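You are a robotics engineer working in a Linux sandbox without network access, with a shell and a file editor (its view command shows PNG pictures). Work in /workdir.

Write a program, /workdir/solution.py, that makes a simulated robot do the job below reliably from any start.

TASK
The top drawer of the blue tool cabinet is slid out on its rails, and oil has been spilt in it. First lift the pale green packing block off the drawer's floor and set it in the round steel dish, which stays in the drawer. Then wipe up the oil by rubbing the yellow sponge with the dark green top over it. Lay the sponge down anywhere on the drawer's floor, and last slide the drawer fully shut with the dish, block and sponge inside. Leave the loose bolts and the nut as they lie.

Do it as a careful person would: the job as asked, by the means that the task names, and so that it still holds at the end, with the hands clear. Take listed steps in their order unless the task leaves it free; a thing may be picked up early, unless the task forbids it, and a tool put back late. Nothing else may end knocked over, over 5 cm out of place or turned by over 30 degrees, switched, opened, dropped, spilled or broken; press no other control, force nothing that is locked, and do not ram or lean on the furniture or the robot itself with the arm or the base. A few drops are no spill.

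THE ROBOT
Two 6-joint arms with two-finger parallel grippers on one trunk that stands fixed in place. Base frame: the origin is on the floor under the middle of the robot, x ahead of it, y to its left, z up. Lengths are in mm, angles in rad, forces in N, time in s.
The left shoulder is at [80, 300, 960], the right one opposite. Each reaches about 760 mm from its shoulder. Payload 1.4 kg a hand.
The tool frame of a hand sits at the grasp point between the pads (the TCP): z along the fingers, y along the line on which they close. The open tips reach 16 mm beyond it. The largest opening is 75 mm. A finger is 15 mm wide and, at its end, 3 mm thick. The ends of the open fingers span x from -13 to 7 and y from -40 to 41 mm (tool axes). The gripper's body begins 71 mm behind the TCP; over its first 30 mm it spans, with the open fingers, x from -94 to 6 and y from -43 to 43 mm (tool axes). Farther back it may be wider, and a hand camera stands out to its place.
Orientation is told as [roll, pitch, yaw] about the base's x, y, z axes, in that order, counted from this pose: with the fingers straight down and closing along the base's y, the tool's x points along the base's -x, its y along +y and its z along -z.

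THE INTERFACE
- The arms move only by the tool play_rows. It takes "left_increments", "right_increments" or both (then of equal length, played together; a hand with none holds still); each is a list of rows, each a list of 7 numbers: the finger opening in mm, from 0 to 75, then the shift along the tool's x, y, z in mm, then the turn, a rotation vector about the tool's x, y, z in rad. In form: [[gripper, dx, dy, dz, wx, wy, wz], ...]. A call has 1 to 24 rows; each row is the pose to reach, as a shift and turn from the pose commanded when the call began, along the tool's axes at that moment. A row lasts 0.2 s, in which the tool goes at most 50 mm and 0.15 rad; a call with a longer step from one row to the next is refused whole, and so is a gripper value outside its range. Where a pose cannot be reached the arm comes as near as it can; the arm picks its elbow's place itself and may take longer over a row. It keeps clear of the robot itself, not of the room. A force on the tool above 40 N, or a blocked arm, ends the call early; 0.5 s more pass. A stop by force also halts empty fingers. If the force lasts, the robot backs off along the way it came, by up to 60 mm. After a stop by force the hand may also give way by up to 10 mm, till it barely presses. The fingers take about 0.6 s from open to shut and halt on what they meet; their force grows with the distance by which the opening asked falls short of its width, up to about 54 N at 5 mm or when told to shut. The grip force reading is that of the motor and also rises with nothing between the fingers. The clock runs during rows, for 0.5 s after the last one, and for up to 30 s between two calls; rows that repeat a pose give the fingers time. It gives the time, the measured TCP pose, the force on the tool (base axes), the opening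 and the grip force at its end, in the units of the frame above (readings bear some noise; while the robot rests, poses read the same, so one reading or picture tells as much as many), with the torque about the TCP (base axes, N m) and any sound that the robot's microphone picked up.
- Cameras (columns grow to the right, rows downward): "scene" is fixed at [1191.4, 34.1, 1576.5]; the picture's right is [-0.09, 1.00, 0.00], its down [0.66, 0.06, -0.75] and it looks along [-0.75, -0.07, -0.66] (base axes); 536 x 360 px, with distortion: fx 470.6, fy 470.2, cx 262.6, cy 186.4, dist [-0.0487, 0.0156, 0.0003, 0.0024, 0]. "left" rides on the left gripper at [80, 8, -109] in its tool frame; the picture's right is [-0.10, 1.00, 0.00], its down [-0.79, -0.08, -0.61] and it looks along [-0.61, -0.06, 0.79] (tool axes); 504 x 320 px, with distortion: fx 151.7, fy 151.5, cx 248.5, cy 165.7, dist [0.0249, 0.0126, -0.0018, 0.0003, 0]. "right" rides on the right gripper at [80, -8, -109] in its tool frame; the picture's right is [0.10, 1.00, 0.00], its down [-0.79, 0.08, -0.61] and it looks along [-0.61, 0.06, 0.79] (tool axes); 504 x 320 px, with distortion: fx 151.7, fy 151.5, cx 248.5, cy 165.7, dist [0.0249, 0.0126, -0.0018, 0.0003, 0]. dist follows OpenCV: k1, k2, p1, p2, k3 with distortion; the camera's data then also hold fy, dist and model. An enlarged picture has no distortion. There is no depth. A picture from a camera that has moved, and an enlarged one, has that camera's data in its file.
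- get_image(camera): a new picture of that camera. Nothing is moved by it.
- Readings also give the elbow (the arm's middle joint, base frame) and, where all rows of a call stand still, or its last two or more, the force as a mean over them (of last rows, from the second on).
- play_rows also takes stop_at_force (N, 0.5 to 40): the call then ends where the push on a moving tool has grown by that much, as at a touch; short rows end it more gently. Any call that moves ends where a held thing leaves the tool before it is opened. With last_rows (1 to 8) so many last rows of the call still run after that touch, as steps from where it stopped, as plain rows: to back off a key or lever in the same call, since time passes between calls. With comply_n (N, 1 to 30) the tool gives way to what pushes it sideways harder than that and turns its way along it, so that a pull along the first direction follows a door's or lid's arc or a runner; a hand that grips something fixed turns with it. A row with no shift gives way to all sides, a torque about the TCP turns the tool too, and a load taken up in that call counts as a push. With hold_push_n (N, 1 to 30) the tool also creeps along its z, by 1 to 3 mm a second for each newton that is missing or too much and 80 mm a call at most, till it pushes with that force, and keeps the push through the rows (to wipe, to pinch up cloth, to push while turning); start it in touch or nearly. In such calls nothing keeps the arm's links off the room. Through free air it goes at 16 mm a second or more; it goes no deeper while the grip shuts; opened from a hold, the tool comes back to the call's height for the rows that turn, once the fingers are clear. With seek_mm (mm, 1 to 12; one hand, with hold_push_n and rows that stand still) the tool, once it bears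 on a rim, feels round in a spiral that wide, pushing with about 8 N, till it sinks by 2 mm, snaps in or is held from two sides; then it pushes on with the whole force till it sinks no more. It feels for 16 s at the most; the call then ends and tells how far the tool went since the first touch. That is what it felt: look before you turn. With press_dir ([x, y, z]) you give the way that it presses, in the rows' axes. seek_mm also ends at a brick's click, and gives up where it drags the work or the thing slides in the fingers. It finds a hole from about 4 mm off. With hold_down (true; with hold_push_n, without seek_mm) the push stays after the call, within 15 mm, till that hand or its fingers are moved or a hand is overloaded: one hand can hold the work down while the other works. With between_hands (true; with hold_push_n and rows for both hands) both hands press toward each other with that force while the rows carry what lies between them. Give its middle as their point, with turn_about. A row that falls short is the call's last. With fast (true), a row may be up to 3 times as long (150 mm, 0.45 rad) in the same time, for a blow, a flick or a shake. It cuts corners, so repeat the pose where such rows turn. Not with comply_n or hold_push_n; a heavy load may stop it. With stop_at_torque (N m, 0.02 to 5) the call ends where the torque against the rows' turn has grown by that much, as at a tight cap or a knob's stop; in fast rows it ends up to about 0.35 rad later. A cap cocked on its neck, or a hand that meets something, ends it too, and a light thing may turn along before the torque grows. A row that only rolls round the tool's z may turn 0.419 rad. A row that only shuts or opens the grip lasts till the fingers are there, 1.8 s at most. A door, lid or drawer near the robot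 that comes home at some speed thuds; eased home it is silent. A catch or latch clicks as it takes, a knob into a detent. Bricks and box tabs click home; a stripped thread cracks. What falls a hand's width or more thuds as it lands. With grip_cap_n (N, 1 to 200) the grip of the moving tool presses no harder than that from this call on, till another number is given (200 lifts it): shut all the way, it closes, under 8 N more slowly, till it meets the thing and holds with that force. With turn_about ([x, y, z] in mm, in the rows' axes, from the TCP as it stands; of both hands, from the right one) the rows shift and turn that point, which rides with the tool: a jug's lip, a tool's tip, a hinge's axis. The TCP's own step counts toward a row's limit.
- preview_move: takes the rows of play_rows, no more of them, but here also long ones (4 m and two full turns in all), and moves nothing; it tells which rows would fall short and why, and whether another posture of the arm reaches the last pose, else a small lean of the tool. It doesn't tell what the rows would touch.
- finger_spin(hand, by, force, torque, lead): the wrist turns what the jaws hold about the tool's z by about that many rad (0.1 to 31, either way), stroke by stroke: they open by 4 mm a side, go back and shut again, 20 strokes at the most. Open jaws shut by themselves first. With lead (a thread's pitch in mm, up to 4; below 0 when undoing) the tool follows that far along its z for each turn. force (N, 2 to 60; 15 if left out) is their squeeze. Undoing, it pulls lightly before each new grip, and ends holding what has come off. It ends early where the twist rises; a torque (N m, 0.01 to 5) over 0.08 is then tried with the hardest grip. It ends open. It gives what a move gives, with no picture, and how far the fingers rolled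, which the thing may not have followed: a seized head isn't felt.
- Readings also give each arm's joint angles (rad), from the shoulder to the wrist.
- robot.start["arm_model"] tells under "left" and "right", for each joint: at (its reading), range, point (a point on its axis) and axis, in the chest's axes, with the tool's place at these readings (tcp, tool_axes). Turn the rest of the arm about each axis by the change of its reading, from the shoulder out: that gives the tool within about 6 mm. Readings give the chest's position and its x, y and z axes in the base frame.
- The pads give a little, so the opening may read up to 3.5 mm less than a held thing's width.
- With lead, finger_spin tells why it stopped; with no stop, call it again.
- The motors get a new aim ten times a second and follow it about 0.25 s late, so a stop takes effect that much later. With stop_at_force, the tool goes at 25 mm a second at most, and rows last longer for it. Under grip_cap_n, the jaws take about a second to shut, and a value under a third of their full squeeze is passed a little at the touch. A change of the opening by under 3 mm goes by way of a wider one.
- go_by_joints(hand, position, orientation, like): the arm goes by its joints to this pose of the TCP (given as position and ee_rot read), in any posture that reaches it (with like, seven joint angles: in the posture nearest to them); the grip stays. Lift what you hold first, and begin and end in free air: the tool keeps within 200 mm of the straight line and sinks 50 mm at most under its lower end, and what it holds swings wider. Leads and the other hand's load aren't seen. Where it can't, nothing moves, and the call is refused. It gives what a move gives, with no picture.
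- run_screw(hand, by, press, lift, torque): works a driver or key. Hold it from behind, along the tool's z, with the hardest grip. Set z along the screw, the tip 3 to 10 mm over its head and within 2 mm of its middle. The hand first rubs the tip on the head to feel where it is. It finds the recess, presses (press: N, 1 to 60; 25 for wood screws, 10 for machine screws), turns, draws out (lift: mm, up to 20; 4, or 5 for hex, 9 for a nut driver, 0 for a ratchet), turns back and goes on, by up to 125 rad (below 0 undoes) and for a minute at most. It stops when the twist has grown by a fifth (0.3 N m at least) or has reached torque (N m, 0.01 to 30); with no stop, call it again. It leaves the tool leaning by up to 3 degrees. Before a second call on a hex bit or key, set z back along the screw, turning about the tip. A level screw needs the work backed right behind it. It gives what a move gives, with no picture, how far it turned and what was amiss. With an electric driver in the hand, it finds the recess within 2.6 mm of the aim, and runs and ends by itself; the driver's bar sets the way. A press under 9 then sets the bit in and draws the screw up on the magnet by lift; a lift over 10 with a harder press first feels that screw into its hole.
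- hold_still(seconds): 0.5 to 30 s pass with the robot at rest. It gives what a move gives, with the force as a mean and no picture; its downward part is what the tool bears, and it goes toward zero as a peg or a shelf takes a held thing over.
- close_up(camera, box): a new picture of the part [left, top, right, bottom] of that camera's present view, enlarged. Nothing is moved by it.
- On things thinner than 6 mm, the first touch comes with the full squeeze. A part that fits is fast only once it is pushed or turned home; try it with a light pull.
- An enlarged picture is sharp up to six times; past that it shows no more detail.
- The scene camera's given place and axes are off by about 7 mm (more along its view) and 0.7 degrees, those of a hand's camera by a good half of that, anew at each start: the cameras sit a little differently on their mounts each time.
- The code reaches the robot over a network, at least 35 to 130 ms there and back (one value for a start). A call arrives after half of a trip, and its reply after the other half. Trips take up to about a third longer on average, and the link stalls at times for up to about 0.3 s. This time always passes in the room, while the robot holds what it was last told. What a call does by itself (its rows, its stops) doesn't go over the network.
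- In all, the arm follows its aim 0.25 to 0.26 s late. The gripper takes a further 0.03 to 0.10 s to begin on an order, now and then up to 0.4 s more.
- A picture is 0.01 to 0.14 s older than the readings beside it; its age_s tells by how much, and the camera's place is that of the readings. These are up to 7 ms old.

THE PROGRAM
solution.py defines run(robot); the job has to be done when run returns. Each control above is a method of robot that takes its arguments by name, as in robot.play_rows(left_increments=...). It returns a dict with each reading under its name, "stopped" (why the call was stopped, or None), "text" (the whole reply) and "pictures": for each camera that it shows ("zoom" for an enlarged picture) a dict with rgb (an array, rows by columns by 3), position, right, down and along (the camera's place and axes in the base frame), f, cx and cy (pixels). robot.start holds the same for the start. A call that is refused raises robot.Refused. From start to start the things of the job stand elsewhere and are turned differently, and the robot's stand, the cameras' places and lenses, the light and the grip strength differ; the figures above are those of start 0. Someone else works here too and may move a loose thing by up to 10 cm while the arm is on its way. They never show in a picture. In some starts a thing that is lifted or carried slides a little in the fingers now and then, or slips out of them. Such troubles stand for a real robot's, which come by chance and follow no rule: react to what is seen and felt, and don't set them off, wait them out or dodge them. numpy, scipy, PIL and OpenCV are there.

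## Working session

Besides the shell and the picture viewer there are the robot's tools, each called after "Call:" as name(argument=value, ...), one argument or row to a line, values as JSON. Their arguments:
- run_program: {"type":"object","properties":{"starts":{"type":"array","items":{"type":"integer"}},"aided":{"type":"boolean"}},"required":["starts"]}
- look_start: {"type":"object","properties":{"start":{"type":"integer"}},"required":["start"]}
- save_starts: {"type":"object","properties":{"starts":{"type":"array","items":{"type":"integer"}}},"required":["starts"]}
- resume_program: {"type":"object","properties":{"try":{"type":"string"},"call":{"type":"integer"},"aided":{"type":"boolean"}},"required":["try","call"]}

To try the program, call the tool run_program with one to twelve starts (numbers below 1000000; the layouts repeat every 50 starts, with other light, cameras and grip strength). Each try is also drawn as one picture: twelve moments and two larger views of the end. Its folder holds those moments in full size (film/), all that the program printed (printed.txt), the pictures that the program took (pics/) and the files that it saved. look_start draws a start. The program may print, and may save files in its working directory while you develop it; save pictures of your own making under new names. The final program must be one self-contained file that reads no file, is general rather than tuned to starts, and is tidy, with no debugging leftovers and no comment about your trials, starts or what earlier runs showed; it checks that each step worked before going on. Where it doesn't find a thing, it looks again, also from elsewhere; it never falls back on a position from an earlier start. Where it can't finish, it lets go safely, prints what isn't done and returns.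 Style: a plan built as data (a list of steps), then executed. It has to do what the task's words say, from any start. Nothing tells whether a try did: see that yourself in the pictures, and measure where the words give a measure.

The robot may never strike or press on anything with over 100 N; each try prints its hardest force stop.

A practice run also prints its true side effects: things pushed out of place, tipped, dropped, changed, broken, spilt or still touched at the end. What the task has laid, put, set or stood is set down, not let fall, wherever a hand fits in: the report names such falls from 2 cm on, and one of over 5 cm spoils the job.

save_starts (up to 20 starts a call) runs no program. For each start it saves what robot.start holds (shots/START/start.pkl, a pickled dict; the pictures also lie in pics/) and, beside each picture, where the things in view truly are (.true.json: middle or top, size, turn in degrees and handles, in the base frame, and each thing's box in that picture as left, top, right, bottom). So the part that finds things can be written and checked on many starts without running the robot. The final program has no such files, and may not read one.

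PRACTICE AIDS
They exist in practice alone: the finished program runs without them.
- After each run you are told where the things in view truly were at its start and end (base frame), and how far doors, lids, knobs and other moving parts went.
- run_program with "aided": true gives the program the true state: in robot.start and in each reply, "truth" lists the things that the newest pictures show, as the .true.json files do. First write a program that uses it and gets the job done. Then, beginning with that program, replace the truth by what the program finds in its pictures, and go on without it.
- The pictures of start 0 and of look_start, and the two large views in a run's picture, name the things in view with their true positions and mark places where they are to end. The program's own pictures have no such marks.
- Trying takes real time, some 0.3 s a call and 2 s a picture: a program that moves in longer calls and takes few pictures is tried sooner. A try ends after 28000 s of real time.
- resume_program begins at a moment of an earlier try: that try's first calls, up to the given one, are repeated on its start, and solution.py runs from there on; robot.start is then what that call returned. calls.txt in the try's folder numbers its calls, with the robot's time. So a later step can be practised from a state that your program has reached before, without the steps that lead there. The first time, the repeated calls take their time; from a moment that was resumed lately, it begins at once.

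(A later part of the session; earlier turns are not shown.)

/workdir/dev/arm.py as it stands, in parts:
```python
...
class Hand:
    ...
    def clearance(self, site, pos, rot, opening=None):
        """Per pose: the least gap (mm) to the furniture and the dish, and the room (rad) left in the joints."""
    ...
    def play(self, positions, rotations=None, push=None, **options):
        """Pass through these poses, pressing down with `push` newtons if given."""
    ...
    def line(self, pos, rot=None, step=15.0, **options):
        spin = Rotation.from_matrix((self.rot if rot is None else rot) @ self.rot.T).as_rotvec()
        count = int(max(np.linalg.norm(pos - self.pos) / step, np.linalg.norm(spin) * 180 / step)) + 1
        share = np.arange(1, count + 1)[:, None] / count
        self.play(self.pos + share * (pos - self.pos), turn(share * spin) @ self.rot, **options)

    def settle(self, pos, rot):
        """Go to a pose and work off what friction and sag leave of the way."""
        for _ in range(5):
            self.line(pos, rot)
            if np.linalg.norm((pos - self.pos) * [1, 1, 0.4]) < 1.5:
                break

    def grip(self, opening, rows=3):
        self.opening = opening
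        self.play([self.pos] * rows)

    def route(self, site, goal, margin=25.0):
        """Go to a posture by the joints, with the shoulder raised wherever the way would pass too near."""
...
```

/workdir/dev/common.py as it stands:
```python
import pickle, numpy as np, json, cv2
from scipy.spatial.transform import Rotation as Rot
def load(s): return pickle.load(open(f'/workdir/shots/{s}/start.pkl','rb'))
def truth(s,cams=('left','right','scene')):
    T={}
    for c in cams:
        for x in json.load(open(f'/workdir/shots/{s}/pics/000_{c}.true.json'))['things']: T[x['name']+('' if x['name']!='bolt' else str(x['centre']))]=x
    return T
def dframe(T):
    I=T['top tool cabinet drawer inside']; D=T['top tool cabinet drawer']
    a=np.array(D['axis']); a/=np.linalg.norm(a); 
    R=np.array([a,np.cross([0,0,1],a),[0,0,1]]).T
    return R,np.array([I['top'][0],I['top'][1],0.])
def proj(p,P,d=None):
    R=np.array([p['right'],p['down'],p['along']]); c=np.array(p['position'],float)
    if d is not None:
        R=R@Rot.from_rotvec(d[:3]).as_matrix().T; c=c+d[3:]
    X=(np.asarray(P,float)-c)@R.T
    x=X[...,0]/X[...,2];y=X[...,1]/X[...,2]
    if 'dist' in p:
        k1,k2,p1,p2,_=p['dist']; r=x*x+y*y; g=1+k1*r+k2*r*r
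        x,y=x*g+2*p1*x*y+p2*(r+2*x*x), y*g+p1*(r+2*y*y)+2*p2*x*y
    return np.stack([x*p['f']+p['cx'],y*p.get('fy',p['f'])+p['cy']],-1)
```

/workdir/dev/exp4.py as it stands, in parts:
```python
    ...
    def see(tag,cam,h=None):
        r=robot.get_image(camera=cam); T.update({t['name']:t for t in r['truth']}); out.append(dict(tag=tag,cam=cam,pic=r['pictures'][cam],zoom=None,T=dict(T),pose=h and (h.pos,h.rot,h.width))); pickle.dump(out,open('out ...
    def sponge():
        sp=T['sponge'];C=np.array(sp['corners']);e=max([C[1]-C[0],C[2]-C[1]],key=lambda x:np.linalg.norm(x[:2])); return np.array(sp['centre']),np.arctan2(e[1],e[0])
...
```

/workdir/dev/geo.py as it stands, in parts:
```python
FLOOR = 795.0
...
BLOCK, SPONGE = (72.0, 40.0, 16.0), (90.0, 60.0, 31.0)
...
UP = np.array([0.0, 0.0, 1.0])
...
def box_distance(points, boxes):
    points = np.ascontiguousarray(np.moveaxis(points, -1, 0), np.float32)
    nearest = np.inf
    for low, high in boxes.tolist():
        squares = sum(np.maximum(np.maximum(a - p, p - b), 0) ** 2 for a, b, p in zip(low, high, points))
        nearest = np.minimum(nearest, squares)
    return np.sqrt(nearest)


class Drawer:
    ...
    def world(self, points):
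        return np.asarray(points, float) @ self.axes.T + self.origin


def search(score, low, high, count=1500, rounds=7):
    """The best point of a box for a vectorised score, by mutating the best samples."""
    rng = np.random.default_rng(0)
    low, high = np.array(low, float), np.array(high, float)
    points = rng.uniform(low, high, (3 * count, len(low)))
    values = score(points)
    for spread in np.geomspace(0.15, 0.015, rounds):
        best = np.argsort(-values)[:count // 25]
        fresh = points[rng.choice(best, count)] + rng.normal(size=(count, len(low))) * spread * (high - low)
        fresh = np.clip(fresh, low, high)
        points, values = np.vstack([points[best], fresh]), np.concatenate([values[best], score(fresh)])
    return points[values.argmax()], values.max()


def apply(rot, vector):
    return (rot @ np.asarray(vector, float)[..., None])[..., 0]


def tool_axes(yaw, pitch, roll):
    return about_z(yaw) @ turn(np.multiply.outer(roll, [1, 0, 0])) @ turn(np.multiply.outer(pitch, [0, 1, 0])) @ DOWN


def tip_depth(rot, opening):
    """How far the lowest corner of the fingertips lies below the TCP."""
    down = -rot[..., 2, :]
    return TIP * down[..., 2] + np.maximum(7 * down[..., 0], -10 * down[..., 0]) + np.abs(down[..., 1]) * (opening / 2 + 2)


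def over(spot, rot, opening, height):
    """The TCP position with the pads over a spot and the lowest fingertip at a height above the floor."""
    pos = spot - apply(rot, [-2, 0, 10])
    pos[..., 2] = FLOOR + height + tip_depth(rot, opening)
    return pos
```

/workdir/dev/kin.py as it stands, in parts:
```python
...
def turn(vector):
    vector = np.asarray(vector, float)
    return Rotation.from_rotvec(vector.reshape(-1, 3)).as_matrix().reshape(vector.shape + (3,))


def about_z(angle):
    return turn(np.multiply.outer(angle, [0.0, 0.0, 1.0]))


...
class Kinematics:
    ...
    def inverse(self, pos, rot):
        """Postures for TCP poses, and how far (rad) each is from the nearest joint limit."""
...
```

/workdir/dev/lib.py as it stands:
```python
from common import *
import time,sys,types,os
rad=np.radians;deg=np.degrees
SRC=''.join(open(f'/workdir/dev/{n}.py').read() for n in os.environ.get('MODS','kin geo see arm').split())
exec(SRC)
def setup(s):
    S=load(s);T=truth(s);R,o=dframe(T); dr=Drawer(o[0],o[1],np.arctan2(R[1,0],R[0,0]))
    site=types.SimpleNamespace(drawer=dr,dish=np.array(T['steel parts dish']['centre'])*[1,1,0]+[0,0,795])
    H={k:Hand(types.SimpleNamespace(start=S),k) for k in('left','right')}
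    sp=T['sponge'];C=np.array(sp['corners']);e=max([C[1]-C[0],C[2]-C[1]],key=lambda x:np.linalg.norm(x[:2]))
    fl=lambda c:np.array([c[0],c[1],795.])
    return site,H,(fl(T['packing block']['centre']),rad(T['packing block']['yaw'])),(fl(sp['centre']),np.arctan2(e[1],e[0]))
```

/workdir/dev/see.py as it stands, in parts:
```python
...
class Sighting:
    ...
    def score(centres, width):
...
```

View /workdir/dev/v.png

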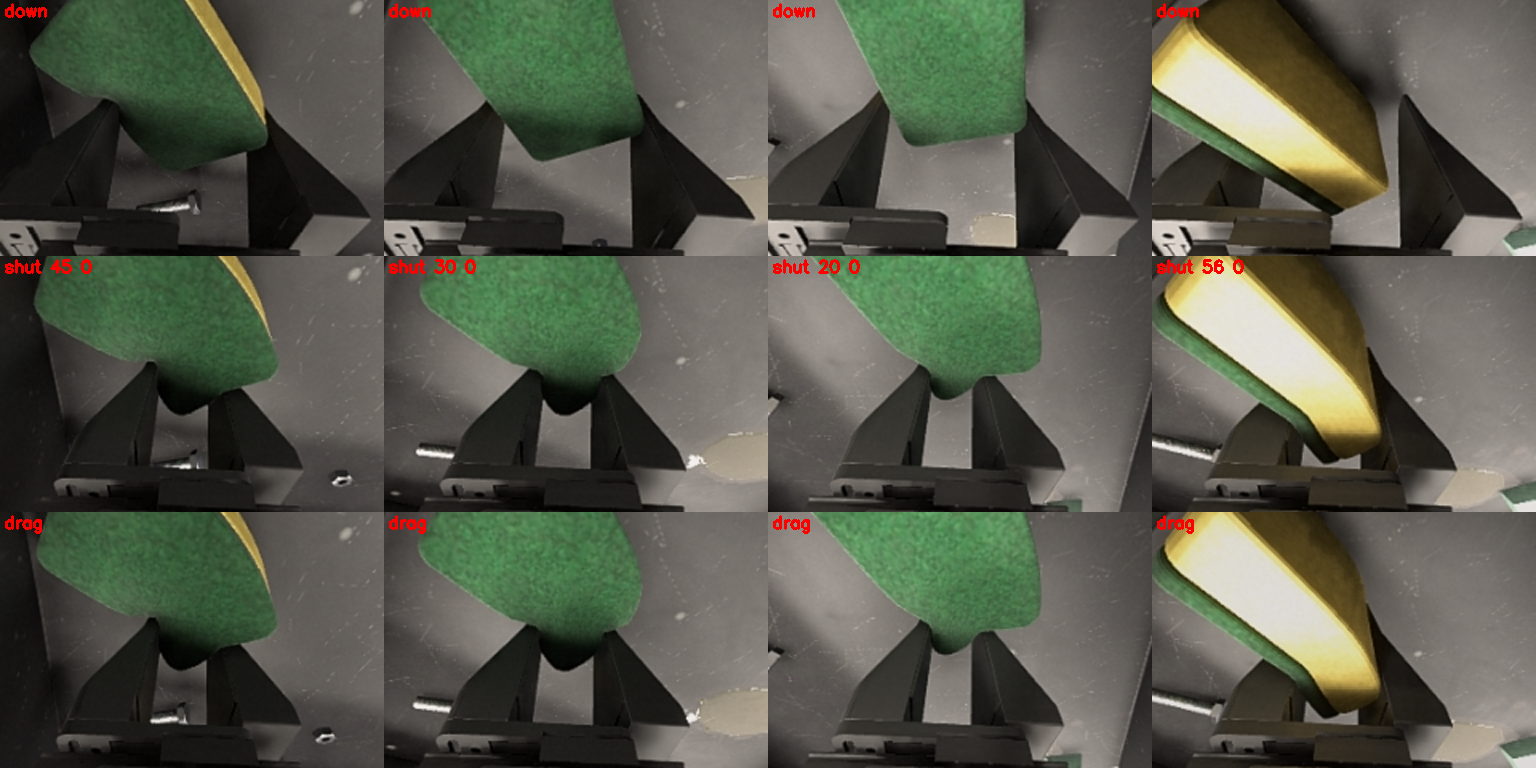

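```bash
cd /workdir/dev; cat > pinch0.py <<'E'

PAD = np.array([[x, y, z] for y in (-0.5, 0.5) for z, back in ((16, -11), (6, -16), (-4, -22), (-14, -30)) for x in np.linspace(back, 7, 4)])


def straddle(centre, yaw, size, pos, rot, opening):
    """How far the pads stay from a box as they come down, and how much of it they then have between them."""
    half, axes = np.array([size[0] / 2, size[1] / 2, size[2]]), about_z(yaw)
    pads = (pos[..., None, :] + (PAD * [1, opening, 1]) @ np.swapaxes(rot, -1, -2) - centre) @ axes
    beyond = np.abs(pads) - half + [5, 5, 0]
    gap = np.maximum(np.linalg.norm(np.maximum(beyond[..., :2], 0), axis=-1) - 5, 2 * beyond[..., 2]).min(-1)
    middle, way = (pos + apply(rot, [-2, 0, 10]) - centre) @ axes, rot[..., 1] @ axes + 1e-6
    first, second = (-half - middle) / way, (half - [0, 0, 4] - middle) / way
    chord = np.minimum(np.maximum(first, second).min(-1), opening / 2) - np.maximum(np.minimum(first, second).max(-1), -opening / 2)
    return gap, chord


def plan_pinch(h, site, c, yaw, count=1000):
    A = about_z(yaw)
    def parts(x):
        r = tool_axes(yaw + x[:, 0], x[:, 1], x[:, 2]); return over(c + np.c_[x[:, 3:5], 0 * x[:, 0]] @ A.T, r, 0, 0) * [1, 1, 0] + (FLOOR + 2 + tip_depth(r, 0) + np.abs(r[:, 2, 1]) * x[:, 5] / 2)[:, None] * UP, r
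    def terms(x):
        p, r = parts(x); W = x[:, 5]
        g, m = h.clearance(site, p, r, plan_pinch.W); m = np.minimum(m, h.kin.inverse(p + [0, 0, 30], r)[1])
        land, chord = straddle(c, yaw, SPONGE, p, r, plan_pinch.W)
        mis = np.degrees(np.arcsin(np.abs(r[..., 1] @ A[:, 0])))
        return g, m, land, chord, mis
    def f(x):
        g, m, land, chord, mis = terms(x)
        return np.minimum(g, 12) + np.minimum(m, 0) * 300 + 3 * np.minimum(land - 6, 0) + np.minimum(chord - 36, 0) - np.maximum(mis - 50, 0) - (np.degrees(x[:, 2]) / 12) ** 2 - (np.degrees(x[:, 1]) / 35) ** 2
    best = None
    for plan_pinch.W in (75, 60):
        W = plan_pinch.W
        x, v = search(f, [-np.pi, -1.05, -.5, -45, -30, W], [np.pi, 1.05, .5, 45, 30, W], count)
        if best is None or v > best[0]: best = (v, x, W, [y[0] for y in parts(x[None])], [round(float(t[0]), 1) for t in terms(x[None])])
    return best
E
cat > f4.py <<'E'
import os; os.environ['MODS']='kin geo arm pinch0'
from lib import *
for s in range(int(sys.argv[1]),50,2):
    site,H,b,(c,yaw)=setup(s); dr=site.drawer
    n,(v,x,W,_,t)=max(((n,plan_pinch(h,site,c,yaw)) for n,h in H.items() if np.linalg.norm((c-h.kin.base)[:2])<760),key=lambda r:r[1][0])
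    print(s,n[0],round(v),W,deg(x[1:3]).round(),x[3:5].round(),t,flush=True)
E
export OMP_NUM_THREADS=1 OPENBLAS_NUM_THREADS=1; time (python3 f4.py 0 > a0 & python3 f4.py 1 > a1; wait); sort -n -k3 a0 a1 | head -30
```

```text
31 r -17 75 [-27.  -3.] [43. -2.] [-16.2, 0.1, 6.2, 36.1, 12.2]
8 r -16 75 [-33.   0.] [-9. -1.] [-15.1, 0.3, 6.4, 60.0, 0.0]
40 r -12 75 [ 25. -25.] [ 24. -11.] [1.8, 0.1, 6.2, 27.5, 35.3]
9 r -11 75 [ 26. -19.] [ 29. -23.] [-3.6, 0.1, 5.5, 32.8, 50.1]
7 l -4 75 [-46. -24.] [-23. -16.] [25.0, 0.1, 5.8, 26.1, 50.1]
41 r -3 75 [38. -5.] [-43.   2.] [-1.3, 0.1, 6.1, 36.0, 12.3]
1 r 0 75 [37. -7.] [-35. -15.] [2.5, 0.0, 5.8, 35.5, 40.6]
23 r 1 75 [-1. 25.] [-34. -12.] [15.9, 0.0, 6.2, 29.2, 24.5]
16 r 3 75 [ 0. 25.] [-23.  -9.] [19.8, 0.0, 6.0, 31.4, 17.6]
48 l 4 75 [-50. -19.] [43. -3.] [11.9, 0.1, 5.1, 35.4, 8.8]
22 r 6 75 [-1. 22.] [-39. -14.] [29.7, 0.1, 6.0, 32.9, 29.9]
37 r 6 75 [ 29. -20.] [-43.  -5.] [13.1, 0.2, 5.4, 35.4, 15.6]
18 r 7 75 [ 30. -21.] [-43.  -5.] [12.1, 0.3, 6.3, 34.9, 11.5]
44 r 7 75 [-47. -15.] [-39.  -2.] [13.7, 0.1, 5.4, 47.0, 0.0]
17 r 9 75 [-45.   9.] [-31. -18.] [19.2, 0.5, 5.9, 36.3, 46.8]
19 r 9 75 [  5. -17.] [-28. -23.] [14.3, 0.0, 6.1, 35.3, 49.1]
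20 r 9 75 [-35.  11.] [-33. -16.] [36.5, 0.1, 5.6, 36.4, 42.4]
4 r 9 75 [-46.   3.] [-37. -13.] [12.8, 0.5, 5.7, 35.7, 37.0]
43 r 9 75 [ 21. -17.] [-34. -17.] [11.9, 0.1, 5.9, 35.2, 40.8]
0 r 10 75 [-30.   7.] [-34. -16.] [39.4, 0.1, 6.0, 34.9, 41.4]
13 r 10 75 [-32.   6.] [-33. -17.] [15.5, 0.1, 6.1, 35.5, 42.9]
21 r 10 75 [-42.  -5.] [-19.  -0.] [12.4, 0.0, 6.3, 60.2, 0.0]
24 r 10 75 [-32.  -5.] [ 30. -20.] [14.0, 0.6, 6.2, 35.3, 48.3]
25 r 10 75 [-14.  11.] [-35.  15.] [12.6, 0.1, 6.1, 35.2, 40.4]
30 r 10 75 [ 23. -13.] [-42.  -2.] [15.4, 0.2, 5.9, 48.3, 9.0]
33 r 10 75 [  4. -14.] [-30. -21.] [12.1, 0.1, 6.1, 35.2, 48.0]
39 r 10 75 [  9. -15.] [-30. -21.] [16.8, 0.0, 6.1, 35.6, 47.3]
5 r 10 75 [-41.   1.] [-30. -19.] [24.8, 0.6, 5.9, 36.1, 48.9]
10 r 11 75 [ 1. -9.] [ 9. -0.] [12.4, 0.2, 6.0, 60.8, 0.0]
11 r 11 75 [29. -7.] [-33. -17.] [14.3, 0.1, 6.1, 35.6, 43.0]
real	0m10.105s
user	0m18.573s
sys	0m1.226s
```

```bash
cd /workdir/dev; python3 - <<'E'
s=open('geo.py').read()
a=s.index("def search("); b=s.index("def apply(")
s=s[:a]+'''def search(score, low, high, tribes=16, count=240, rounds=14):
    """The best point of a box for a vectorised score: tribes spread along the first axis evolve, the worst die out."""
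    rng = np.random.default_rng(0)
    low, span = np.array(low, float), np.subtract(high, low)
    points = rng.random((tribes, 2 * count, len(low)))
    points[..., 0] = (points[..., 0] + np.arange(tribes)[:, None]) / tribes
    for spread in np.geomspace(0.15, 0.008, rounds):
        values = score((low + points * span).reshape(-1, len(low))).reshape(points.shape[:2])
        alive = np.argsort(-values.max(1))[:max(2, int(0.88 * len(points)))]
        elite = points[alive[:, None], np.argsort(-values[alive])[:, :count // 20]]
        fresh = np.tile(elite, (1, 19, 1))
        fresh += rng.normal(size=fresh.shape) * spread * rng.random(fresh.shape[:2] + (1,)) * np.r_[0.4, [1.5] * (len(low) - 1)]
        points = np.clip(np.concatenate([elite, fresh], 1), 0, 1)
    return low + elite[0, 0] * span, values.max()


'''+s[b:]
s=s.replace('''        squares = sum(np.maximum(np.maximum(a - p, p - b), 0) ** 2 for a, b, p in zip(low, high, points))
        nearest = np.minimum(nearest, squares)
    return np.sqrt(nearest)''','''        beyond = np.array([np.maximum(a - p, p - b) for a, b, p in zip(low, high, points)])
        nearest = np.minimum(nearest, np.sqrt((np.maximum(beyond, 0) ** 2).sum(0)) + np.minimum(beyond.max(0), 0))
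    return nearest''')
open('geo.py','w').write(s)
s=open('pinch0.py').read()
s=s.replace("return np.minimum(g, 12) +","return np.minimum(g, 12) + 2*np.minimum(g-4,0) +").replace("45, 30, W], count)","45, 30, W])").replace("(75, 60)","(75,58)")
open('pinch0.py','w').write(s)
E
export OMP_NUM_THREADS=1 OPENBLAS_NUM_THREADS=1; time (python3 f4.py 0 > a0 & python3 f4.py 1 > a1; wait); sort -n -k3 a0 a1 | head -16
cat > f5.py <<'E'
import os; os.environ['MODS']='kin geo arm pinch0'
from lib import *
def sc(h,site,p,r,w,up=30):
    g,m=h.clearance(site,p,r,w); m=np.minimum(m,h.kin.inverse(p+[0,0,up],r)[1]); return np.minimum(g,15)+2*np.minimum(g-4,0)+np.minimum(m,0)*300,g,m
for s in range(int(sys.argv[1]),50,2):
    site,H,(c,yaw),_=setup(s); dr=site.drawer; a=about_z(yaw)[:,0]; res=[]; dish=site.dish
    for n,h in H.items():
        def parts(x):
            rot=tool_axes(yaw+x[:,0],x[:,1],x[:,2]); p=over(c+x[:,3:4]*a,rot,50,1)
            M=turn(np.c_[x[:,5:7],0*x[:,0]])@about_z(x[:,4]); V=np.array([[i,j,0] for i in(-36,36) for j in(-20,20)])@about_z(yaw).T
            c2=np.c_[dish[:2]+x[:,7:9],FLOOR+2-(V@np.swapaxes(M,1,2))[...,2].min(1)]
            return p,rot,c2+apply(M,p-c),M@rot
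        def f(x):
            p,r,p2,r2=parts(x); pick,pl=sc(h,site,p,r,54)[0],sc(h,site,p2,r2,48,50)[0]; mis=deg(np.arcsin(np.abs(np.sin(x[:,0]))))
            return np.minimum(pick,pl)+.2*(pick+pl)-(deg(x[:,1])/25)**2-(deg(x[:,2])/6)**2-(mis/7)**2-(x[:,3]/12)**2-(deg(x[:,5])**2+deg(x[:,6])**2)/100-(x[:,7]**2+x[:,8]**2)/64-x[:,4]**2*.3
        hi=np.r_[rad([180,60,15]),24,np.pi,.35,.35,14,14]; x,v=search(f,-hi+np.r_[1.57,[0]*8],hi+np.r_[1.57,[0]*8]); p,r,p2,r2=parts(x[None])
        res.append((round(v),n[0],deg(x[:3]).round(),x[3].round(),deg(x[4:7]).round(),x[7:].round(),np.round([sc(h,site,p,r,54)[1][0],sc(h,site,p2,r2,48)[1][0]]),np.round([sc(h,site,p,r,54)[2][0],sc(h,site,p2,r2,48)[2][0]],2)))
    print(s,*max(res,key=lambda x:x[0]),flush=True)
E
time (python3 f5.py 0 > a0 & python3 f5.py 1 > a1; wait); sort -n -k2 a0 a1 | head -16
```

```text
9 r -12 75 [ 28. -23.] [ 28. -28.] [4.0, 0.0, 6.0, 25.1, 50.3]
31 r -8 75 [ 32. -25.] [ 24. -13.] [4.0, 0.0, 6.0, 29.3, 45.2]
40 r -7 75 [-41. -25.] [-21. -18.] [11.6, 0.0, 6.0, 27.1, 53.9]
41 r -3 75 [ 28. -14.] [-42.   6.] [4.2, 0.0, 4.6, 35.1, 24.0]
8 r 2 75 [-49. -14.] [-34.  17.] [12.1, 0.0, 3.7, 36.0, 48.5]
7 r 3 75 [-43. -13.] [-35.  16.] [13.4, 0.0, 4.0, 35.3, 46.2]
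16 r 4 75 [-0. 25.] [-27.  -9.] [24.5, 0.0, 6.0, 32.0, 16.5]
23 r 5 75 [12. 21.] [-42.  -7.] [12.6, 0.0, 4.7, 36.1, 19.1]
22 r 6 75 [-2. 21.] [-38. -14.] [29.5, 0.0, 5.9, 33.7, 31.4]
1 r 8 75 [ 29. -18.] [-39. -10.] [10.8, 0.0, 6.0, 36.3, 26.1]
18 r 8 75 [ 23. -10.] [-42.  -5.] [12.6, 0.0, 5.1, 36.1, 22.3]
44 l 8 75 [-49.  14.] [-29. -21.] [11.9, 0.0, 6.0, 35.6, 48.5]
48 l 8 75 [-49. -18.] [43. -4.] [13.3, 0.0, 6.1, 36.4, 10.3]
37 r 9 75 [32. -1.] [-38. -10.] [12.2, 0.1, 5.1, 36.1, 33.5]
19 r 10 75 [  4. -17.] [-27. -23.] [14.5, 0.0, 6.0, 36.1, 49.9]
30 r 10 75 [ 24. -12.] [-43.  -2.] [17.3, 0.1, 6.0, 40.0, 8.4]
35 -61 r [-45. -46. -15.] 9.0 [-67.  10.  -3.] [ -4. -11.] [1. 2.] [0.02 0.09]
26 -28 l [ 37. -21.   7.] 24.0 [ -3. -14. -20.] [-5. -2.] [ 8. 16.] [0.   0.16]
10 -17 l [211.  14.   2.] -15.0 [-137.   -7.    7.] [-4.  2.] [ 5. 10.] [-0.    0.33]
27 -6 l [-17.  19.   3.] 8.0 [-12. -20. -19.] [-6. -2.] [7. 7.] [0.   0.14]
34 0 r [ -6. -35.   7.] 1.0 [-47.   5. -19.] [ -5. -10.] [12.  7.] [0.18 0.09]
12 2 l [153.   5.  -6.] -17.0 [ -4.  -2. -12.] [1. 4.] [15. 18.] [0.01 0.41]
25 3 l [172. -33. -15.] 6.0 [81. -1.  4.] [ 1. -1.] [ 9. 15.] [0.93 0.69]
28 3 l [ -7. -31. -15.] 5.0 [82.  5.  1.] [ 1. -3.] [ 8. 15.] [0.13 0.76]
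47 3 l [  9.   3. -15.] 4.0 [ 9.  6. -6.] [-3. -3.] [ 7. 16.] [0.   0.59]
24 8 l [173. -36. -15.] 14.0 [15. 10.  6.] [-3.  4.] [14. 15.] [1.03 0.7 ]
4 8 l [193. -29.  -9.] 21.0 [-53.   6. -11.] [-5. -1.] [15. 22.] [0.02 0.23]
8 8 l [168.   7. -15.] -9.0 [-45.  -4. -12.] [5. 6.] [15. 17.] [-0.    0.52]
38 9 l [169.  -2. -15.] -11.0 [39.  8.  7.] [-4. -6.] [15. 15.] [0.   0.63]
22 10 l [176. -29. -15.] 15.0 [14.  9.  3.] [-3.  2.] [15. 15.] [0.95 0.65]
0 11 l [177. -32. -13.] 17.0 [-25.   5.  -4.] [-7.  1.] [15. 19.] [0.33 0.22]
32 11 l [172. -39.  -7.] 17.0 [-9. 14. -3.] [-6. -5.] [15. 22.] [0.3  0.15]
real	0m29.515s
user	0m52.714s
sys	0m2.633s

real	0m27.754s
user	0m52.825s
sys	0m1.655s
```

```bash
cd /workdir/dev; python3 - <<'E'
s=open('exp4.py').read()
a=s.index("    W=36")
s=s[:a]+'''    h=H['right']; c,yaw=sponge(); c[2]=795
    v,x,W,(p,r),t=plan_pinch(h,site,c,yaw); print(W,deg(x[1:3]).round(),t); h.opening=W
    h.route(site,h.kin.inverse(p+[0,0,35],r)[0]); h.settle(p+[0,0,35],r); see('hover',h.side,h); c2,_=sponge(); print('mover',(c2-c)[:2].round())
    if np.linalg.norm((c2-c)[:2])>5: return
    c=c2
    def st(tag):
        see(tag,h.side,h); c1,y1=sponge(); print(' ',tag,'hand',((h.pos-p)@dr.axes).round(),'sponge',((c1-c)@dr.axes).round(),round((deg(y1-yaw)+90)%180-90),h.width,h.squeeze,h.force,T['top tool cabinet drawer']['now'])
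    h.line(p+[0,0,6],r,step=6); h.settle(p,r); st('down'); h.opening=0
    def tol(f):
        for i in range(8):
            try: return f()
            except Setback as e: print('   ',str(e)[23:80])
    tol(lambda:h.play([h.pos]*8,grip_cap_n=8)); st('shut')
    d=(dr.world([85,100,0])-c)*[1,1,0]; print('   gap',h.clearance(site,p+d,r,25))
    for k in(.3,1):
        tol(lambda:h.line(p+k*d+[0,0,6],r,step=6)); st('drag')
    tol(lambda:h.grip(70)); h.line(h.pos+[0,0,45]); st('up')
'''
open('exp7.py','w').write(s)
E
cat kin.py geo.py arm.py pinch0.py exp7.py > ../solution.py
```

```text
(no output)
```

Call:
run_program(
  starts=[9,31,41,1,18],
  aided=true,
)

```text
start 9: the program ran to its end; ended at 28 s after 19 calls; force stops 0; side effects: sponge was laid on the spill, not wiped over it; picture: runs/013_start9/film.png
truly, at the start (base frame, mm): packing block middle [440.0, 1.0, 803.0], turned 167.0 degrees; steel parts dish middle [338.0, 133.0, 816.0], turned 165.0 degrees; sponge middle [601.0, -192.0, 811.0]; top tool cabinet drawer inside top [577.0, 68.0, 795.0], turned -45.0 degrees; top tool cabinet drawer middle [506.0, -3.0, 838.0], slid to 375.0 (shut 0.0, open 375.0); bolt middle [568.0, 185.0, 803.0], turned -41.0 degrees; nut middle [656.0, 78.0, 799.0], turned -25.0 degrees; index card middle [658.0, 375.0, 961.0], turned -45.0 degrees; second tool cabinet drawer middle [771.0, 262.0, 687.0], slid to 0.0 (shut 0.0, open 375.0); plastic cup middle [806.0, 240.0, 1010.0], turned -45.0 degrees
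truly, at the end (base frame, mm): packing block middle [440.0, 2.0, 803.0], turned 167.0 degrees; steel parts dish middle [338.0, 133.0, 816.0], turned 165.0 degrees; sponge middle [601.0, -192.0, 811.0]; top tool cabinet drawer inside top [577.0, 68.0, 795.0], turned -45.0 degrees; top tool cabinet drawer middle [506.0, -3.0, 838.0], slid to 374.8 (shut 0.0, open 375.0); bolt middle [773.0, -41.0, 803.0], turned -16.0 degrees; nut middle [656.0, 78.0, 799.0], turned -25.0 degrees; bolt middle [568.0, 185.0, 803.0], turned -41.0 degrees; index card middle [658.0, 375.0, 961.0], turned -45.0 degrees
truly, parts that move: top tool cabinet drawer slides from 0 (shut) to 375 (open) mm: 375 at the start, 374.8 to 375 on the way, 374.8 at the end; second tool cabinet drawer slides from 0 (shut) to 375 (open) mm: 0 at the start, 0 to 0 on the way, 0 at the end
75 [ 28. -23.] [4.0, 0.0, 6.0, 25.1, 50.3]
mover [0. 0.]
  down hand [-1. -0.  0.] sponge [0. 0. 0.] 0 74.9 0.0 [11.5  6.9 -1.2] 375.0
  shut hand [ 5. -3. -2.] sponge [2. 4. 1.] -4 21.6 5.0 [ 0.9  2.1 -0.1] 374.9
   gap (np.float64(24.262813105907174), np.float64(-0.7821151406833877))
  drag hand [ -2. -10.   3.] sponge [1. 2. 2.] -5 19.0 3.9 [ 2.5  0.8 -1.1] 374.9
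  drag hand [ -2. -13.   2.] sponge [-1.  1.  2.] -2 17.4 3.9 [-3.5 -3.2  0.7] 374.9
  up hand [-12. -17.  21.] sponge [0. 0. 0.] -1 69.7 0.1 [-1.3  0.1 -0.5] 374.8

start 31: the program ran to its end; ended at 39 s after 27 calls; force stops 0; side effects: sponge is still touched; picture: runs/013_start31/film.png
truly, at the start (base frame, mm): packing block middle [416.0, 30.0, 803.0], turned 56.0 degrees; steel parts dish middle [397.0, 187.0, 816.0], turned -52.0 degrees; sponge middle [671.0, -190.0, 811.0]; top tool cabinet drawer inside top [577.0, 68.0, 795.0], turned -45.0 degrees; top tool cabinet drawer middle [506.0, -3.0, 838.0], slid to 375.0 (shut 0.0, open 375.0); bolt middle [568.0, 185.0, 803.0], turned -41.0 degrees; nut middle [656.0, 78.0, 799.0], turned -25.0 degrees; index card middle [658.0, 375.0, 961.0], turned -45.0 degrees; second tool cabinet drawer middle [771.0, 262.0, 687.0], slid to 0.0 (shut 0.0, open 375.0); plastic cup middle [806.0, 240.0, 1010.0], turned -45.0 degrees
truly, at the end (base frame, mm): packing block middle [417.0, 30.0, 803.0], turned 56.0 degrees; steel parts dish middle [397.0, 187.0, 816.0], turned -52.0 degrees; sponge middle [583.0, -74.0, 811.0]; top tool cabinet drawer inside top [577.0, 68.0, 795.0], turned -45.0 degrees; top tool cabinet drawer middle [506.0, -3.0, 838.0], slid to 375.0 (shut 0.0, open 375.0); nut middle [656.0, 78.0, 799.0], turned -25.0 degrees; bolt middle [773.0, -41.0, 803.0], turned -16.0 degrees; bolt middle [568.0, 185.0, 803.0], turned -41.0 degrees; index card middle [658.0, 375.0, 961.0], turned -45.0 degrees; second tool cabinet drawer middle [771.0, 262.0, 687.0], slid to 0.0 (shut 0.0, open 375.0)
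truly, parts that move: top tool cabinet drawer slides from 0 (shut) to 375 (open) mm: 375 at the start, 375 to 375 on the way, 375 at the end; second tool cabinet drawer slides from 0 (shut) to 375 (open) mm: 0 at the start, 0 to 0 on the way, 0 at the end
75 [ 32. -25.] [4.0, 0.0, 6.0, 29.3, 45.2]
mover [0. 0.]
  down hand [-1.  1.  7.] sponge [0. 1. 1.] 0 75.1 0.0 [5.  7.9 7.6] 375.0
  shut hand [-7.  6.  5.] sponge [0. 1. 0.] 4 40.8 5.2 [-7.  -1.5  5.1] 375.0
   gap (np.float64(15.92596286276363), np.float64(-0.2656107733439561))
  drag hand [ -2. -25.   4.] sponge [  6. -16.   2.] -1 36.7 4.8 [ 3.3 -1.6  4.3] 375.0
  drag hand [ -23. -156.    9.] sponge [ -11. -146.    3.] 2 26.2 5.5 [ 2.2 -1.1  2.2] 375.0
  up hand [ -20. -162.    8.] sponge [ -20. -144.    0.] -15 70.2 0.9 [ 2.3 -0.5  1.1] 375.0

start 41: the program ran to its end; ended at 28 s after 20 calls; force stops 0; side effects: sponge was laid on the spill, not wiped over it; picture: runs/013_start41/film.png
truly, at the start (base frame, mm): packing block middle [425.0, -62.0, 803.0], turned -154.0 degrees; steel parts dish middle [361.0, 93.0, 816.0], turned -18.0 degrees; sponge middle [612.0, -284.0, 811.0]; top tool cabinet drawer inside top [577.0, -3.0, 795.0], turned -45.0 degrees; top tool cabinet drawer middle [506.0, -74.0, 838.0], slid to 375.0 (shut 0.0, open 375.0); bolt middle [568.0, 115.0, 803.0], turned -41.0 degrees; index card middle [658.0, 304.0, 961.0], turned -45.0 degrees; rubber stamp middle [707.0, 467.0, 997.0], turned -45.0 degrees
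truly, at the end (base frame, mm): packing block middle [425.0, -62.0, 803.0], turned -154.0 degrees; steel parts dish middle [361.0, 93.0, 816.0], turned -18.0 degrees; sponge middle [612.0, -284.0, 811.0]; top tool cabinet drawer inside top [577.0, -3.0, 795.0], turned -45.0 degrees; top tool cabinet drawer middle [506.0, -74.0, 838.0], slid to 375.0 (shut 0.0, open 375.0); bolt middle [773.0, -112.0, 803.0], turned -16.0 degrees; nut middle [656.0, 7.0, 799.0], turned -25.0 degrees; bolt middle [568.0, 115.0, 803.0], turned -41.0 degrees; index card middle [658.0, 304.0, 961.0], turned -45.0 degrees; rubber stamp middle [707.0, 467.0, 997.0], turned -45.0 degrees
truly, parts that move: top tool cabinet drawer slides from 0 (shut) to 375 (open) mm: 375 at the start, 375 to 375 on the way, 375 at the end
75 [ 28. -14.] [4.2, 0.0, 4.6, 35.1, 24.0]
mover [0. 0.]
  down hand [ 0.  0. -1.] sponge [0. 0. 0.] 0 75.1 0.1 [4.7 1.7 0.1] 375.0
  shut hand [-4.  2.  0.] sponge [ 1. -1.  0.] -3 28.1 5.2 [ 0.2 -0.2  0.5] 375.0
   gap (np.float64(23.730014386635492), np.float64(-0.6422473339526604))
  drag hand [-10. -12.   6.] sponge [ 1. -6.  2.] 1 19.4 5.7 [ 4.6 -2.9  0.1] 375.0
    stopped in row 3 (right hand): the held thing left the to
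  drag hand [-22. -29.  12.] sponge [0. 0. 0.] 0 0.0 0.1 [-2.6 -1.9  1.6] 375.0
  up hand [-19. -30.  14.] sponge [0. 0. 0.] 0 70.4 0.0 [ 0.3  0.7 -0.4] 375.0

start 1: the program ran to its end; ended at 34 s after 23 calls; force stops 0; side effects: sponge was laid on the spill, not wiped over it; picture: runs/013_start1/film.png
truly, at the start (base frame, mm): packing block middle [444.0, 24.0, 803.0], turned 109.0 degrees; steel parts dish middle [377.0, 185.0, 816.0], turned -98.0 degrees; sponge middle [606.0, -186.0, 811.0]; top tool cabinet drawer inside top [577.0, 68.0, 795.0], turned -45.0 degrees; top tool cabinet drawer middle [506.0, -3.0, 838.0], slid to 375.0 (shut 0.0, open 375.0); bolt middle [568.0, 185.0, 803.0], turned -41.0 degrees; nut middle [656.0, 78.0, 799.0], turned -25.0 degrees; index card middle [658.0, 375.0, 961.0], turned -45.0 degrees; second tool cabinet drawer middle [771.0, 262.0, 687.0], slid to 0.0 (shut 0.0, open 375.0); plastic cup middle [806.0, 240.0, 1010.0], turned -45.0 degrees
truly, at the end (base frame, mm): packing block middle [444.0, 24.0, 803.0], turned 109.0 degrees; steel parts dish middle [377.0, 185.0, 816.0], turned -98.0 degrees; sponge middle [607.0, -186.0, 811.0]; top tool cabinet drawer inside top [577.0, 68.0, 795.0], turned -45.0 degrees; top tool cabinet drawer middle [506.0, -3.0, 838.0], slid to 374.9 (shut 0.0, open 375.0); bolt middle [773.0, -41.0, 803.0], turned -16.0 degrees; nut middle [656.0, 78.0, 799.0], turned -25.0 degrees; bolt middle [568.0, 185.0, 803.0], turned -41.0 degrees; index card middle [658.0, 375.0, 961.0], turned -45.0 degrees
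truly, parts that move: top tool cabinet drawer slides from 0 (shut) to 375 (open) mm: 375 at the start, 374.9 to 375 on the way, 374.9 at the end; second tool cabinet drawer slides from 0 (shut) to 375 (open) mm: 0 at the start, 0 to 0 on the way, 0 at the end
75 [ 29. -18.] [10.8, 0.0, 6.0, 36.3, 26.1]
mover [0. 0.]
  down hand [-0. -0.  2.] sponge [0. 0. 0.] 0 75.0 0.0 [-3.7 -2.4 -0.1] 375.0
  shut hand [2. 0. 3.] sponge [-1.  6.  0.] -5 25.9 5.1 [ 6.   5.2 -0.1] 374.9
   gap (np.float64(22.32122946252024), np.float64(-0.7014070149546976))
  drag hand [ -7. -12.  10.] sponge [-2.  2.  1.] -3 13.1 4.3 [ 1.1 -0.1 -1.8] 374.9
  drag hand [ -6. -15.   8.] sponge [-2. -1.  1.] -1 10.8 6.2 [-2.1 -2.8  1.5] 374.9
  up hand [-10. -22.  15.] sponge [-1.  1.  0.] 0 69.8 0.1 [ 0.9  0.6 -3. ] 374.9

start 18: the program ran to its end; ended at 41 s after 29 calls; force stops 0; side effects: sponge was laid on the spill, not wiped over it; picture: runs/013_start18/film.png
truly, at the start (base frame, mm): packing block middle [414.0, 16.0, 803.0], turned -136.0 degrees; steel parts dish middle [366.0, 158.0, 816.0], turned -144.0 degrees; sponge middle [668.0, -203.0, 812.0]; top tool cabinet drawer inside top [577.0, 68.0, 795.0], turned -45.0 degrees; top tool cabinet drawer middle [506.0, -3.0, 838.0], slid to 375.0 (shut 0.0, open 375.0); bolt middle [568.0, 185.0, 803.0], turned -41.0 degrees; nut middle [656.0, 78.0, 799.0], turned -25.0 degrees; index card middle [658.0, 375.0, 961.0], turned -45.0 degrees; second tool cabinet drawer middle [771.0, 262.0, 687.0], slid to 0.0 (shut 0.0, open 375.0); plastic cup middle [806.0, 240.0, 1010.0], turned -45.0 degrees
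truly, at the end (base frame, mm): packing block middle [414.0, 16.0, 803.0], turned -136.0 degrees; steel parts dish middle [366.0, 158.0, 816.0], turned -144.0 degrees; sponge middle [668.0, -203.0, 812.0]; top tool cabinet drawer inside top [577.0, 68.0, 795.0], turned -45.0 degrees; top tool cabinet drawer middle [506.0, -3.0, 838.0], slid to 375.0 (shut 0.0, open 375.0); nut middle [656.0, 78.0, 799.0], turned -25.0 degrees; bolt middle [773.0, -41.0, 803.0], turned -16.0 degrees; bolt middle [568.0, 185.0, 803.0], turned -41.0 degrees; index card middle [658.0, 375.0, 961.0], turned -45.0 degrees; second tool cabinet drawer middle [771.0, 262.0, 687.0], slid to 0.0 (shut 0.0, open 375.0); plastic cup middle [806.0, 240.0, 1010.0], turned -45.0 degrees
truly, parts that move: top tool cabinet drawer slides from 0 (shut) to 375 (open) mm: 375 at the start, 375 to 375 on the way, 375 at the end; second tool cabinet drawer slides from 0 (shut) to 375 (open) mm: 0 at the start, 0 to 0 on the way, 0 at the end
75 [ 23. -10.] [12.6, 0.0, 5.1, 36.1, 22.3]
mover [0. 0.]
  down hand [-1.  0.  2.] sponge [-1.  0.  0.] -2 74.9 0.0 [-12.6  -5.5   4. ] 375.0
  shut hand [-5. -0.  2.] sponge [-3.  0.  0.] -5 33.8 5.5 [4.7 2.3 3.5] 375.0
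   gap (np.float64(28.720423246389878), np.float64(-0.25137844949414756))
    stopped in row 8 (right hand): the held thing left the to
    stopped in row 1 (right hand): the held thing left the to
  drag hand [ -9. -45.   0.] sponge [0. 0. 0.] 0 0.0 0.0 [-6.9 -4.4 -0.9] 375.0
  drag hand [ -32. -158.  -11.] sponge [0. 0. 0.] 0 0.0 0.0 [ 1.9 -0.3 -2.3] 375.0
  up hand [ -40. -157.   10.] sponge [0. 0. 0.] 0 70.3 0.1 [-9.2 -8.6  0.9] 375.0
```

```bash
cd /workdir/dev; python3 - <<'E'
s=open('exp7.py').read()
a=s.index("    h.line(p+[0,0,6],r,step=6)")
s=s[:a]+'''    def tol(f):
        for i in range(8):
            try: return f()
            except Setback as e: print('   ',str(e)[23:80])
    for cap,d in((25,[0,-1,0]),(25,[0,0,1]),(200,[-.5,-.8,.3])):
        h.settle(p+[0,0,35],r); h.line(p+[0,0,6],r,step=6); h.settle(p,r); h.opening=0
        tol(lambda:h.play([h.pos]*8,grip_cap_n=cap)); st(f'shut {cap} {d}')
        for k in(15,30,45,60):
            g=p+k*dr.axes@d
            def f(x):
                rr=turn(x)@r; gg,m=h.clearance(site,np.tile(g,(len(x),1)),rr,25); return np.minimum(gg,10)+300*np.minimum(m,0)-20*(x**2).sum(1)
            x,_=search(f,[-.5]*3,[.5]*3,4)
            tol(lambda:h.line(g,turn(x)@r,step=4)); st('pull')
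            if h.width<1: break
        tol(lambda:h.grip(75)); moved=np.linalg.norm(sponge()[0]-c)>15
        if moved: break
        h.line(h.pos*[1,1,0]+[0,0,p[2]+35])
    print(T['sponge'])
'''
open('exp8.py','w').write(s)
E
cat kin.py geo.py arm.py pinch0.py exp8.py > ../solution.py
```

```text
(no output)
```

Call:
run_program(
  starts=[18,1],
  aided=true,
)

```text
start 18: the program ran to its end; ended at 75 s after 57 calls; force stops 0; side effects: sponge was laid on the spill, not wiped over it; picture: runs/014_start18/film.png
truly, at the start (base frame, mm): packing block middle [414.0, 16.0, 803.0], turned -136.0 degrees; steel parts dish middle [366.0, 158.0, 816.0], turned -144.0 degrees; sponge middle [668.0, -203.0, 812.0]; top tool cabinet drawer inside top [577.0, 68.0, 795.0], turned -45.0 degrees; top tool cabinet drawer middle [506.0, -3.0, 838.0], slid to 375.0 (shut 0.0, open 375.0); bolt middle [568.0, 185.0, 803.0], turned -41.0 degrees; nut middle [656.0, 78.0, 799.0], turned -25.0 degrees; index card middle [658.0, 375.0, 961.0], turned -45.0 degrees; second tool cabinet drawer middle [771.0, 262.0, 687.0], slid to 0.0 (shut 0.0, open 375.0); plastic cup middle [806.0, 240.0, 1010.0], turned -45.0 degrees
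truly, at the end (base frame, mm): packing block middle [414.0, 16.0, 803.0], turned -136.0 degrees; steel parts dish middle [366.0, 158.0, 816.0], turned -144.0 degrees; sponge middle [668.0, -203.0, 812.0]; top tool cabinet drawer inside top [577.0, 68.0, 795.0], turned -45.0 degrees; top tool cabinet drawer middle [506.0, -3.0, 838.0], slid to 375.0 (shut 0.0, open 375.0); bolt middle [773.0, -41.0, 803.0], turned -16.0 degrees; nut middle [656.0, 78.0, 799.0], turned -25.0 degrees; bolt middle [568.0, 185.0, 803.0], turned -41.0 degrees; index card middle [658.0, 375.0, 961.0], turned -45.0 degrees
truly, parts that move: top tool cabinet drawer slides from 0 (shut) to 375 (open) mm: 375 at the start, 375 to 375 on the way, 375 at the end; second tool cabinet drawer slides from 0 (shut) to 375 (open) mm: 0 at the start, 0 to 0 on the way, 0 at the end
75 [ 23. -10.] [12.6, 0.0, 5.1, 36.1, 22.3]
mover [0. 0.]
  shut 25 [0, -1, 0] hand [ 1. -4. -4.] sponge [-1.  0.  0.] -6 8.7 22.4 [0.6 0.7 2.4] 375.0
  pull hand [ 0. -8. -3.] sponge [-1.  1.  0.] -6 8.7 23.0 [8.  1.6 2.6] 375.0
  pull hand [  5. -17.  -3.] sponge [ 2. -4.  0.] -2 8.7 22.0 [10.3  1.1 -1.7] 375.0
  pull hand [  7. -28.  -1.] sponge [ 2. -8.  1.] -1 6.1 29.3 [14.7 -1.5 -2.7] 375.0
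  pull hand [  7. -39.   5.] sponge [  2. -12.   5.] 0 6.1 28.2 [14.6 -5.2 -2.6] 375.0
  shut 25 [0, 0, 1] hand [-3. -1.  5.] sponge [-3.  0.  0.] -9 14.4 20.7 [-7.3 -3.   2.8] 375.0
  pull hand [ 0. -2.  7.] sponge [0. 0. 1.] -7 13.7 23.2 [-7.6 -3.2  0.8] 375.0
  pull hand [ 6. -1. 17.] sponge [ 5. -1.  6.] -1 13.7 22.7 [-11.9  -4.8  -1.2] 375.0
  pull hand [ 4.  1. 32.] sponge [ 5.  1. 12.] 0 13.3 22.8 [ 6.9  1.9 -0.7] 375.0
  pull hand [ 6.  3. 54.] sponge [ 3.  3. 22.] 1 11.4 21.4 [10.6  2.2 -1.1] 375.0
{'name': 'sponge', 'centre': [668.0, -207.0, 834.0], 'corners': [[666.0, -154.0, 831.0], [631.0, -174.0, 851.0], [659.0, -260.0, 836.0], [711.0, -238.0, 823.0]], 'top_z': 874.0}

start 1: the program ran to its end; ended at 40 s after 28 calls; force stops 0; side effects: cabinet drawer4 is still touched; sponge was laid on the spill, not wiped over it; picture: runs/014_start1/film.png
truly, at the start (base frame, mm): packing block middle [444.0, 24.0, 803.0], turned 109.0 degrees; steel parts dish middle [377.0, 185.0, 816.0], turned -98.0 degrees; sponge middle [606.0, -186.0, 811.0]; top tool cabinet drawer inside top [577.0, 68.0, 795.0], turned -45.0 degrees; top tool cabinet drawer middle [506.0, -3.0, 838.0], slid to 375.0 (shut 0.0, open 375.0); bolt middle [568.0, 185.0, 803.0], turned -41.0 degrees; nut middle [656.0, 78.0, 799.0], turned -25.0 degrees; index card middle [658.0, 375.0, 961.0], turned -45.0 degrees; second tool cabinet drawer middle [771.0, 262.0, 687.0], slid to 0.0 (shut 0.0, open 375.0); plastic cup middle [806.0, 240.0, 1010.0], turned -45.0 degrees
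truly, at the end (base frame, mm): packing block middle [435.0, 28.0, 803.0], turned 104.0 degrees; steel parts dish middle [378.0, 185.0, 816.0], turned -98.0 degrees; sponge middle [607.0, -185.0, 811.0]; top tool cabinet drawer inside top [578.0, 69.0, 795.0], turned -45.0 degrees; top tool cabinet drawer middle [507.0, -2.0, 838.0], slid to 373.8 (shut 0.0, open 375.0); nut middle [657.0, 79.0, 799.0], turned -25.0 degrees; bolt middle [773.0, -40.0, 803.0], turned -16.0 degrees; bolt middle [569.0, 186.0, 803.0], turned -41.0 degrees; index card middle [658.0, 375.0, 961.0], turned -45.0 degrees; second tool cabinet drawer middle [771.0, 262.0, 687.0], slid to 0.0 (shut 0.0, open 375.0); plastic cup middle [806.0, 240.0, 1010.0], turned -45.0 degrees
truly, parts that move: top tool cabinet drawer slides from 0 (shut) to 375 (open) mm: 375 at the start, 373.8 to 375 on the way, 373.8 at the end; second tool cabinet drawer slides from 0 (shut) to 375 (open) mm: 0 at the start, 0 to 0 on the way, 0 at the end
75 [ 29. -18.] [10.8, 0.0, 6.0, 36.3, 26.1]
mover [0. 0.]
  shut 25 [0, -1, 0] hand [ 2. -0.  3.] sponge [-1.  5.  1.] -7 8.8 26.2 [-0.6  0.1  0.3] 374.9
  pull hand [ 1. -8.  5.] sponge [-1.  1.  1.] -5 8.8 26.6 [6.7 1.1 0.9] 374.9
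  pull hand [  5. -22.   1.] sponge [-1. -6.  1.] 3 8.8 26.3 [-1.1 -4.3  1.7] 374.9
  pull hand [  8. -35.   0.] sponge [ -1. -13.   1.] 9 7.9 21.5 [10.3  0.8  0.5] 374.8
  pull hand [ 11. -48.   2.] sponge [ -0. -21.   2.] 15 7.2 23.1 [10.1 -1.7 -0.8] 373.8
{'name': 'sponge', 'centre': [591.0, -171.0, 813.0], 'corners': [[613.0, -121.0, 806.0], [560.0, -121.0, 824.0], [565.0, -231.0, 824.0], [629.0, -211.0, 800.0]], 'top_z': 832.0}
```

```bash
cd /workdir/dev; python3 - <<'E'
s=open('exp8.py').read()
s=s.replace("((25,[0,-1,0]),(25,[0,0,1]),(200,[-.5,-.8,.3]))","((200,[-.1,-1,.1]),(200,[-.1,0,1]))").replace("(15,30,45,60)","(40,70,100,130,160,190)").replace("[-.5]*3,[.5]*3,4","[-.9]*3,[.9]*3,4")
s=s.replace("        tol(lambda:h.grip(75)); moved","        print(T['sponge']['corners']); tol(lambda:h.grip(75)); see('rel','scene'); moved").replace("        h.line(h.pos*[1,1,0]+[0,0,p[2]+35])","        h.line(h.pos*[1,1,0]+[0,0,p[2]+45]); h.route(site,h.kin.inverse(p+[0,0,35],r)[0])").replace("st('pull')","st('pull'); see('s','scene')")
open('exp8.py','w').write(s)
E
cat kin.py geo.py arm.py pinch0.py exp8.py > ../solution.py
```

```text
(no output)
```

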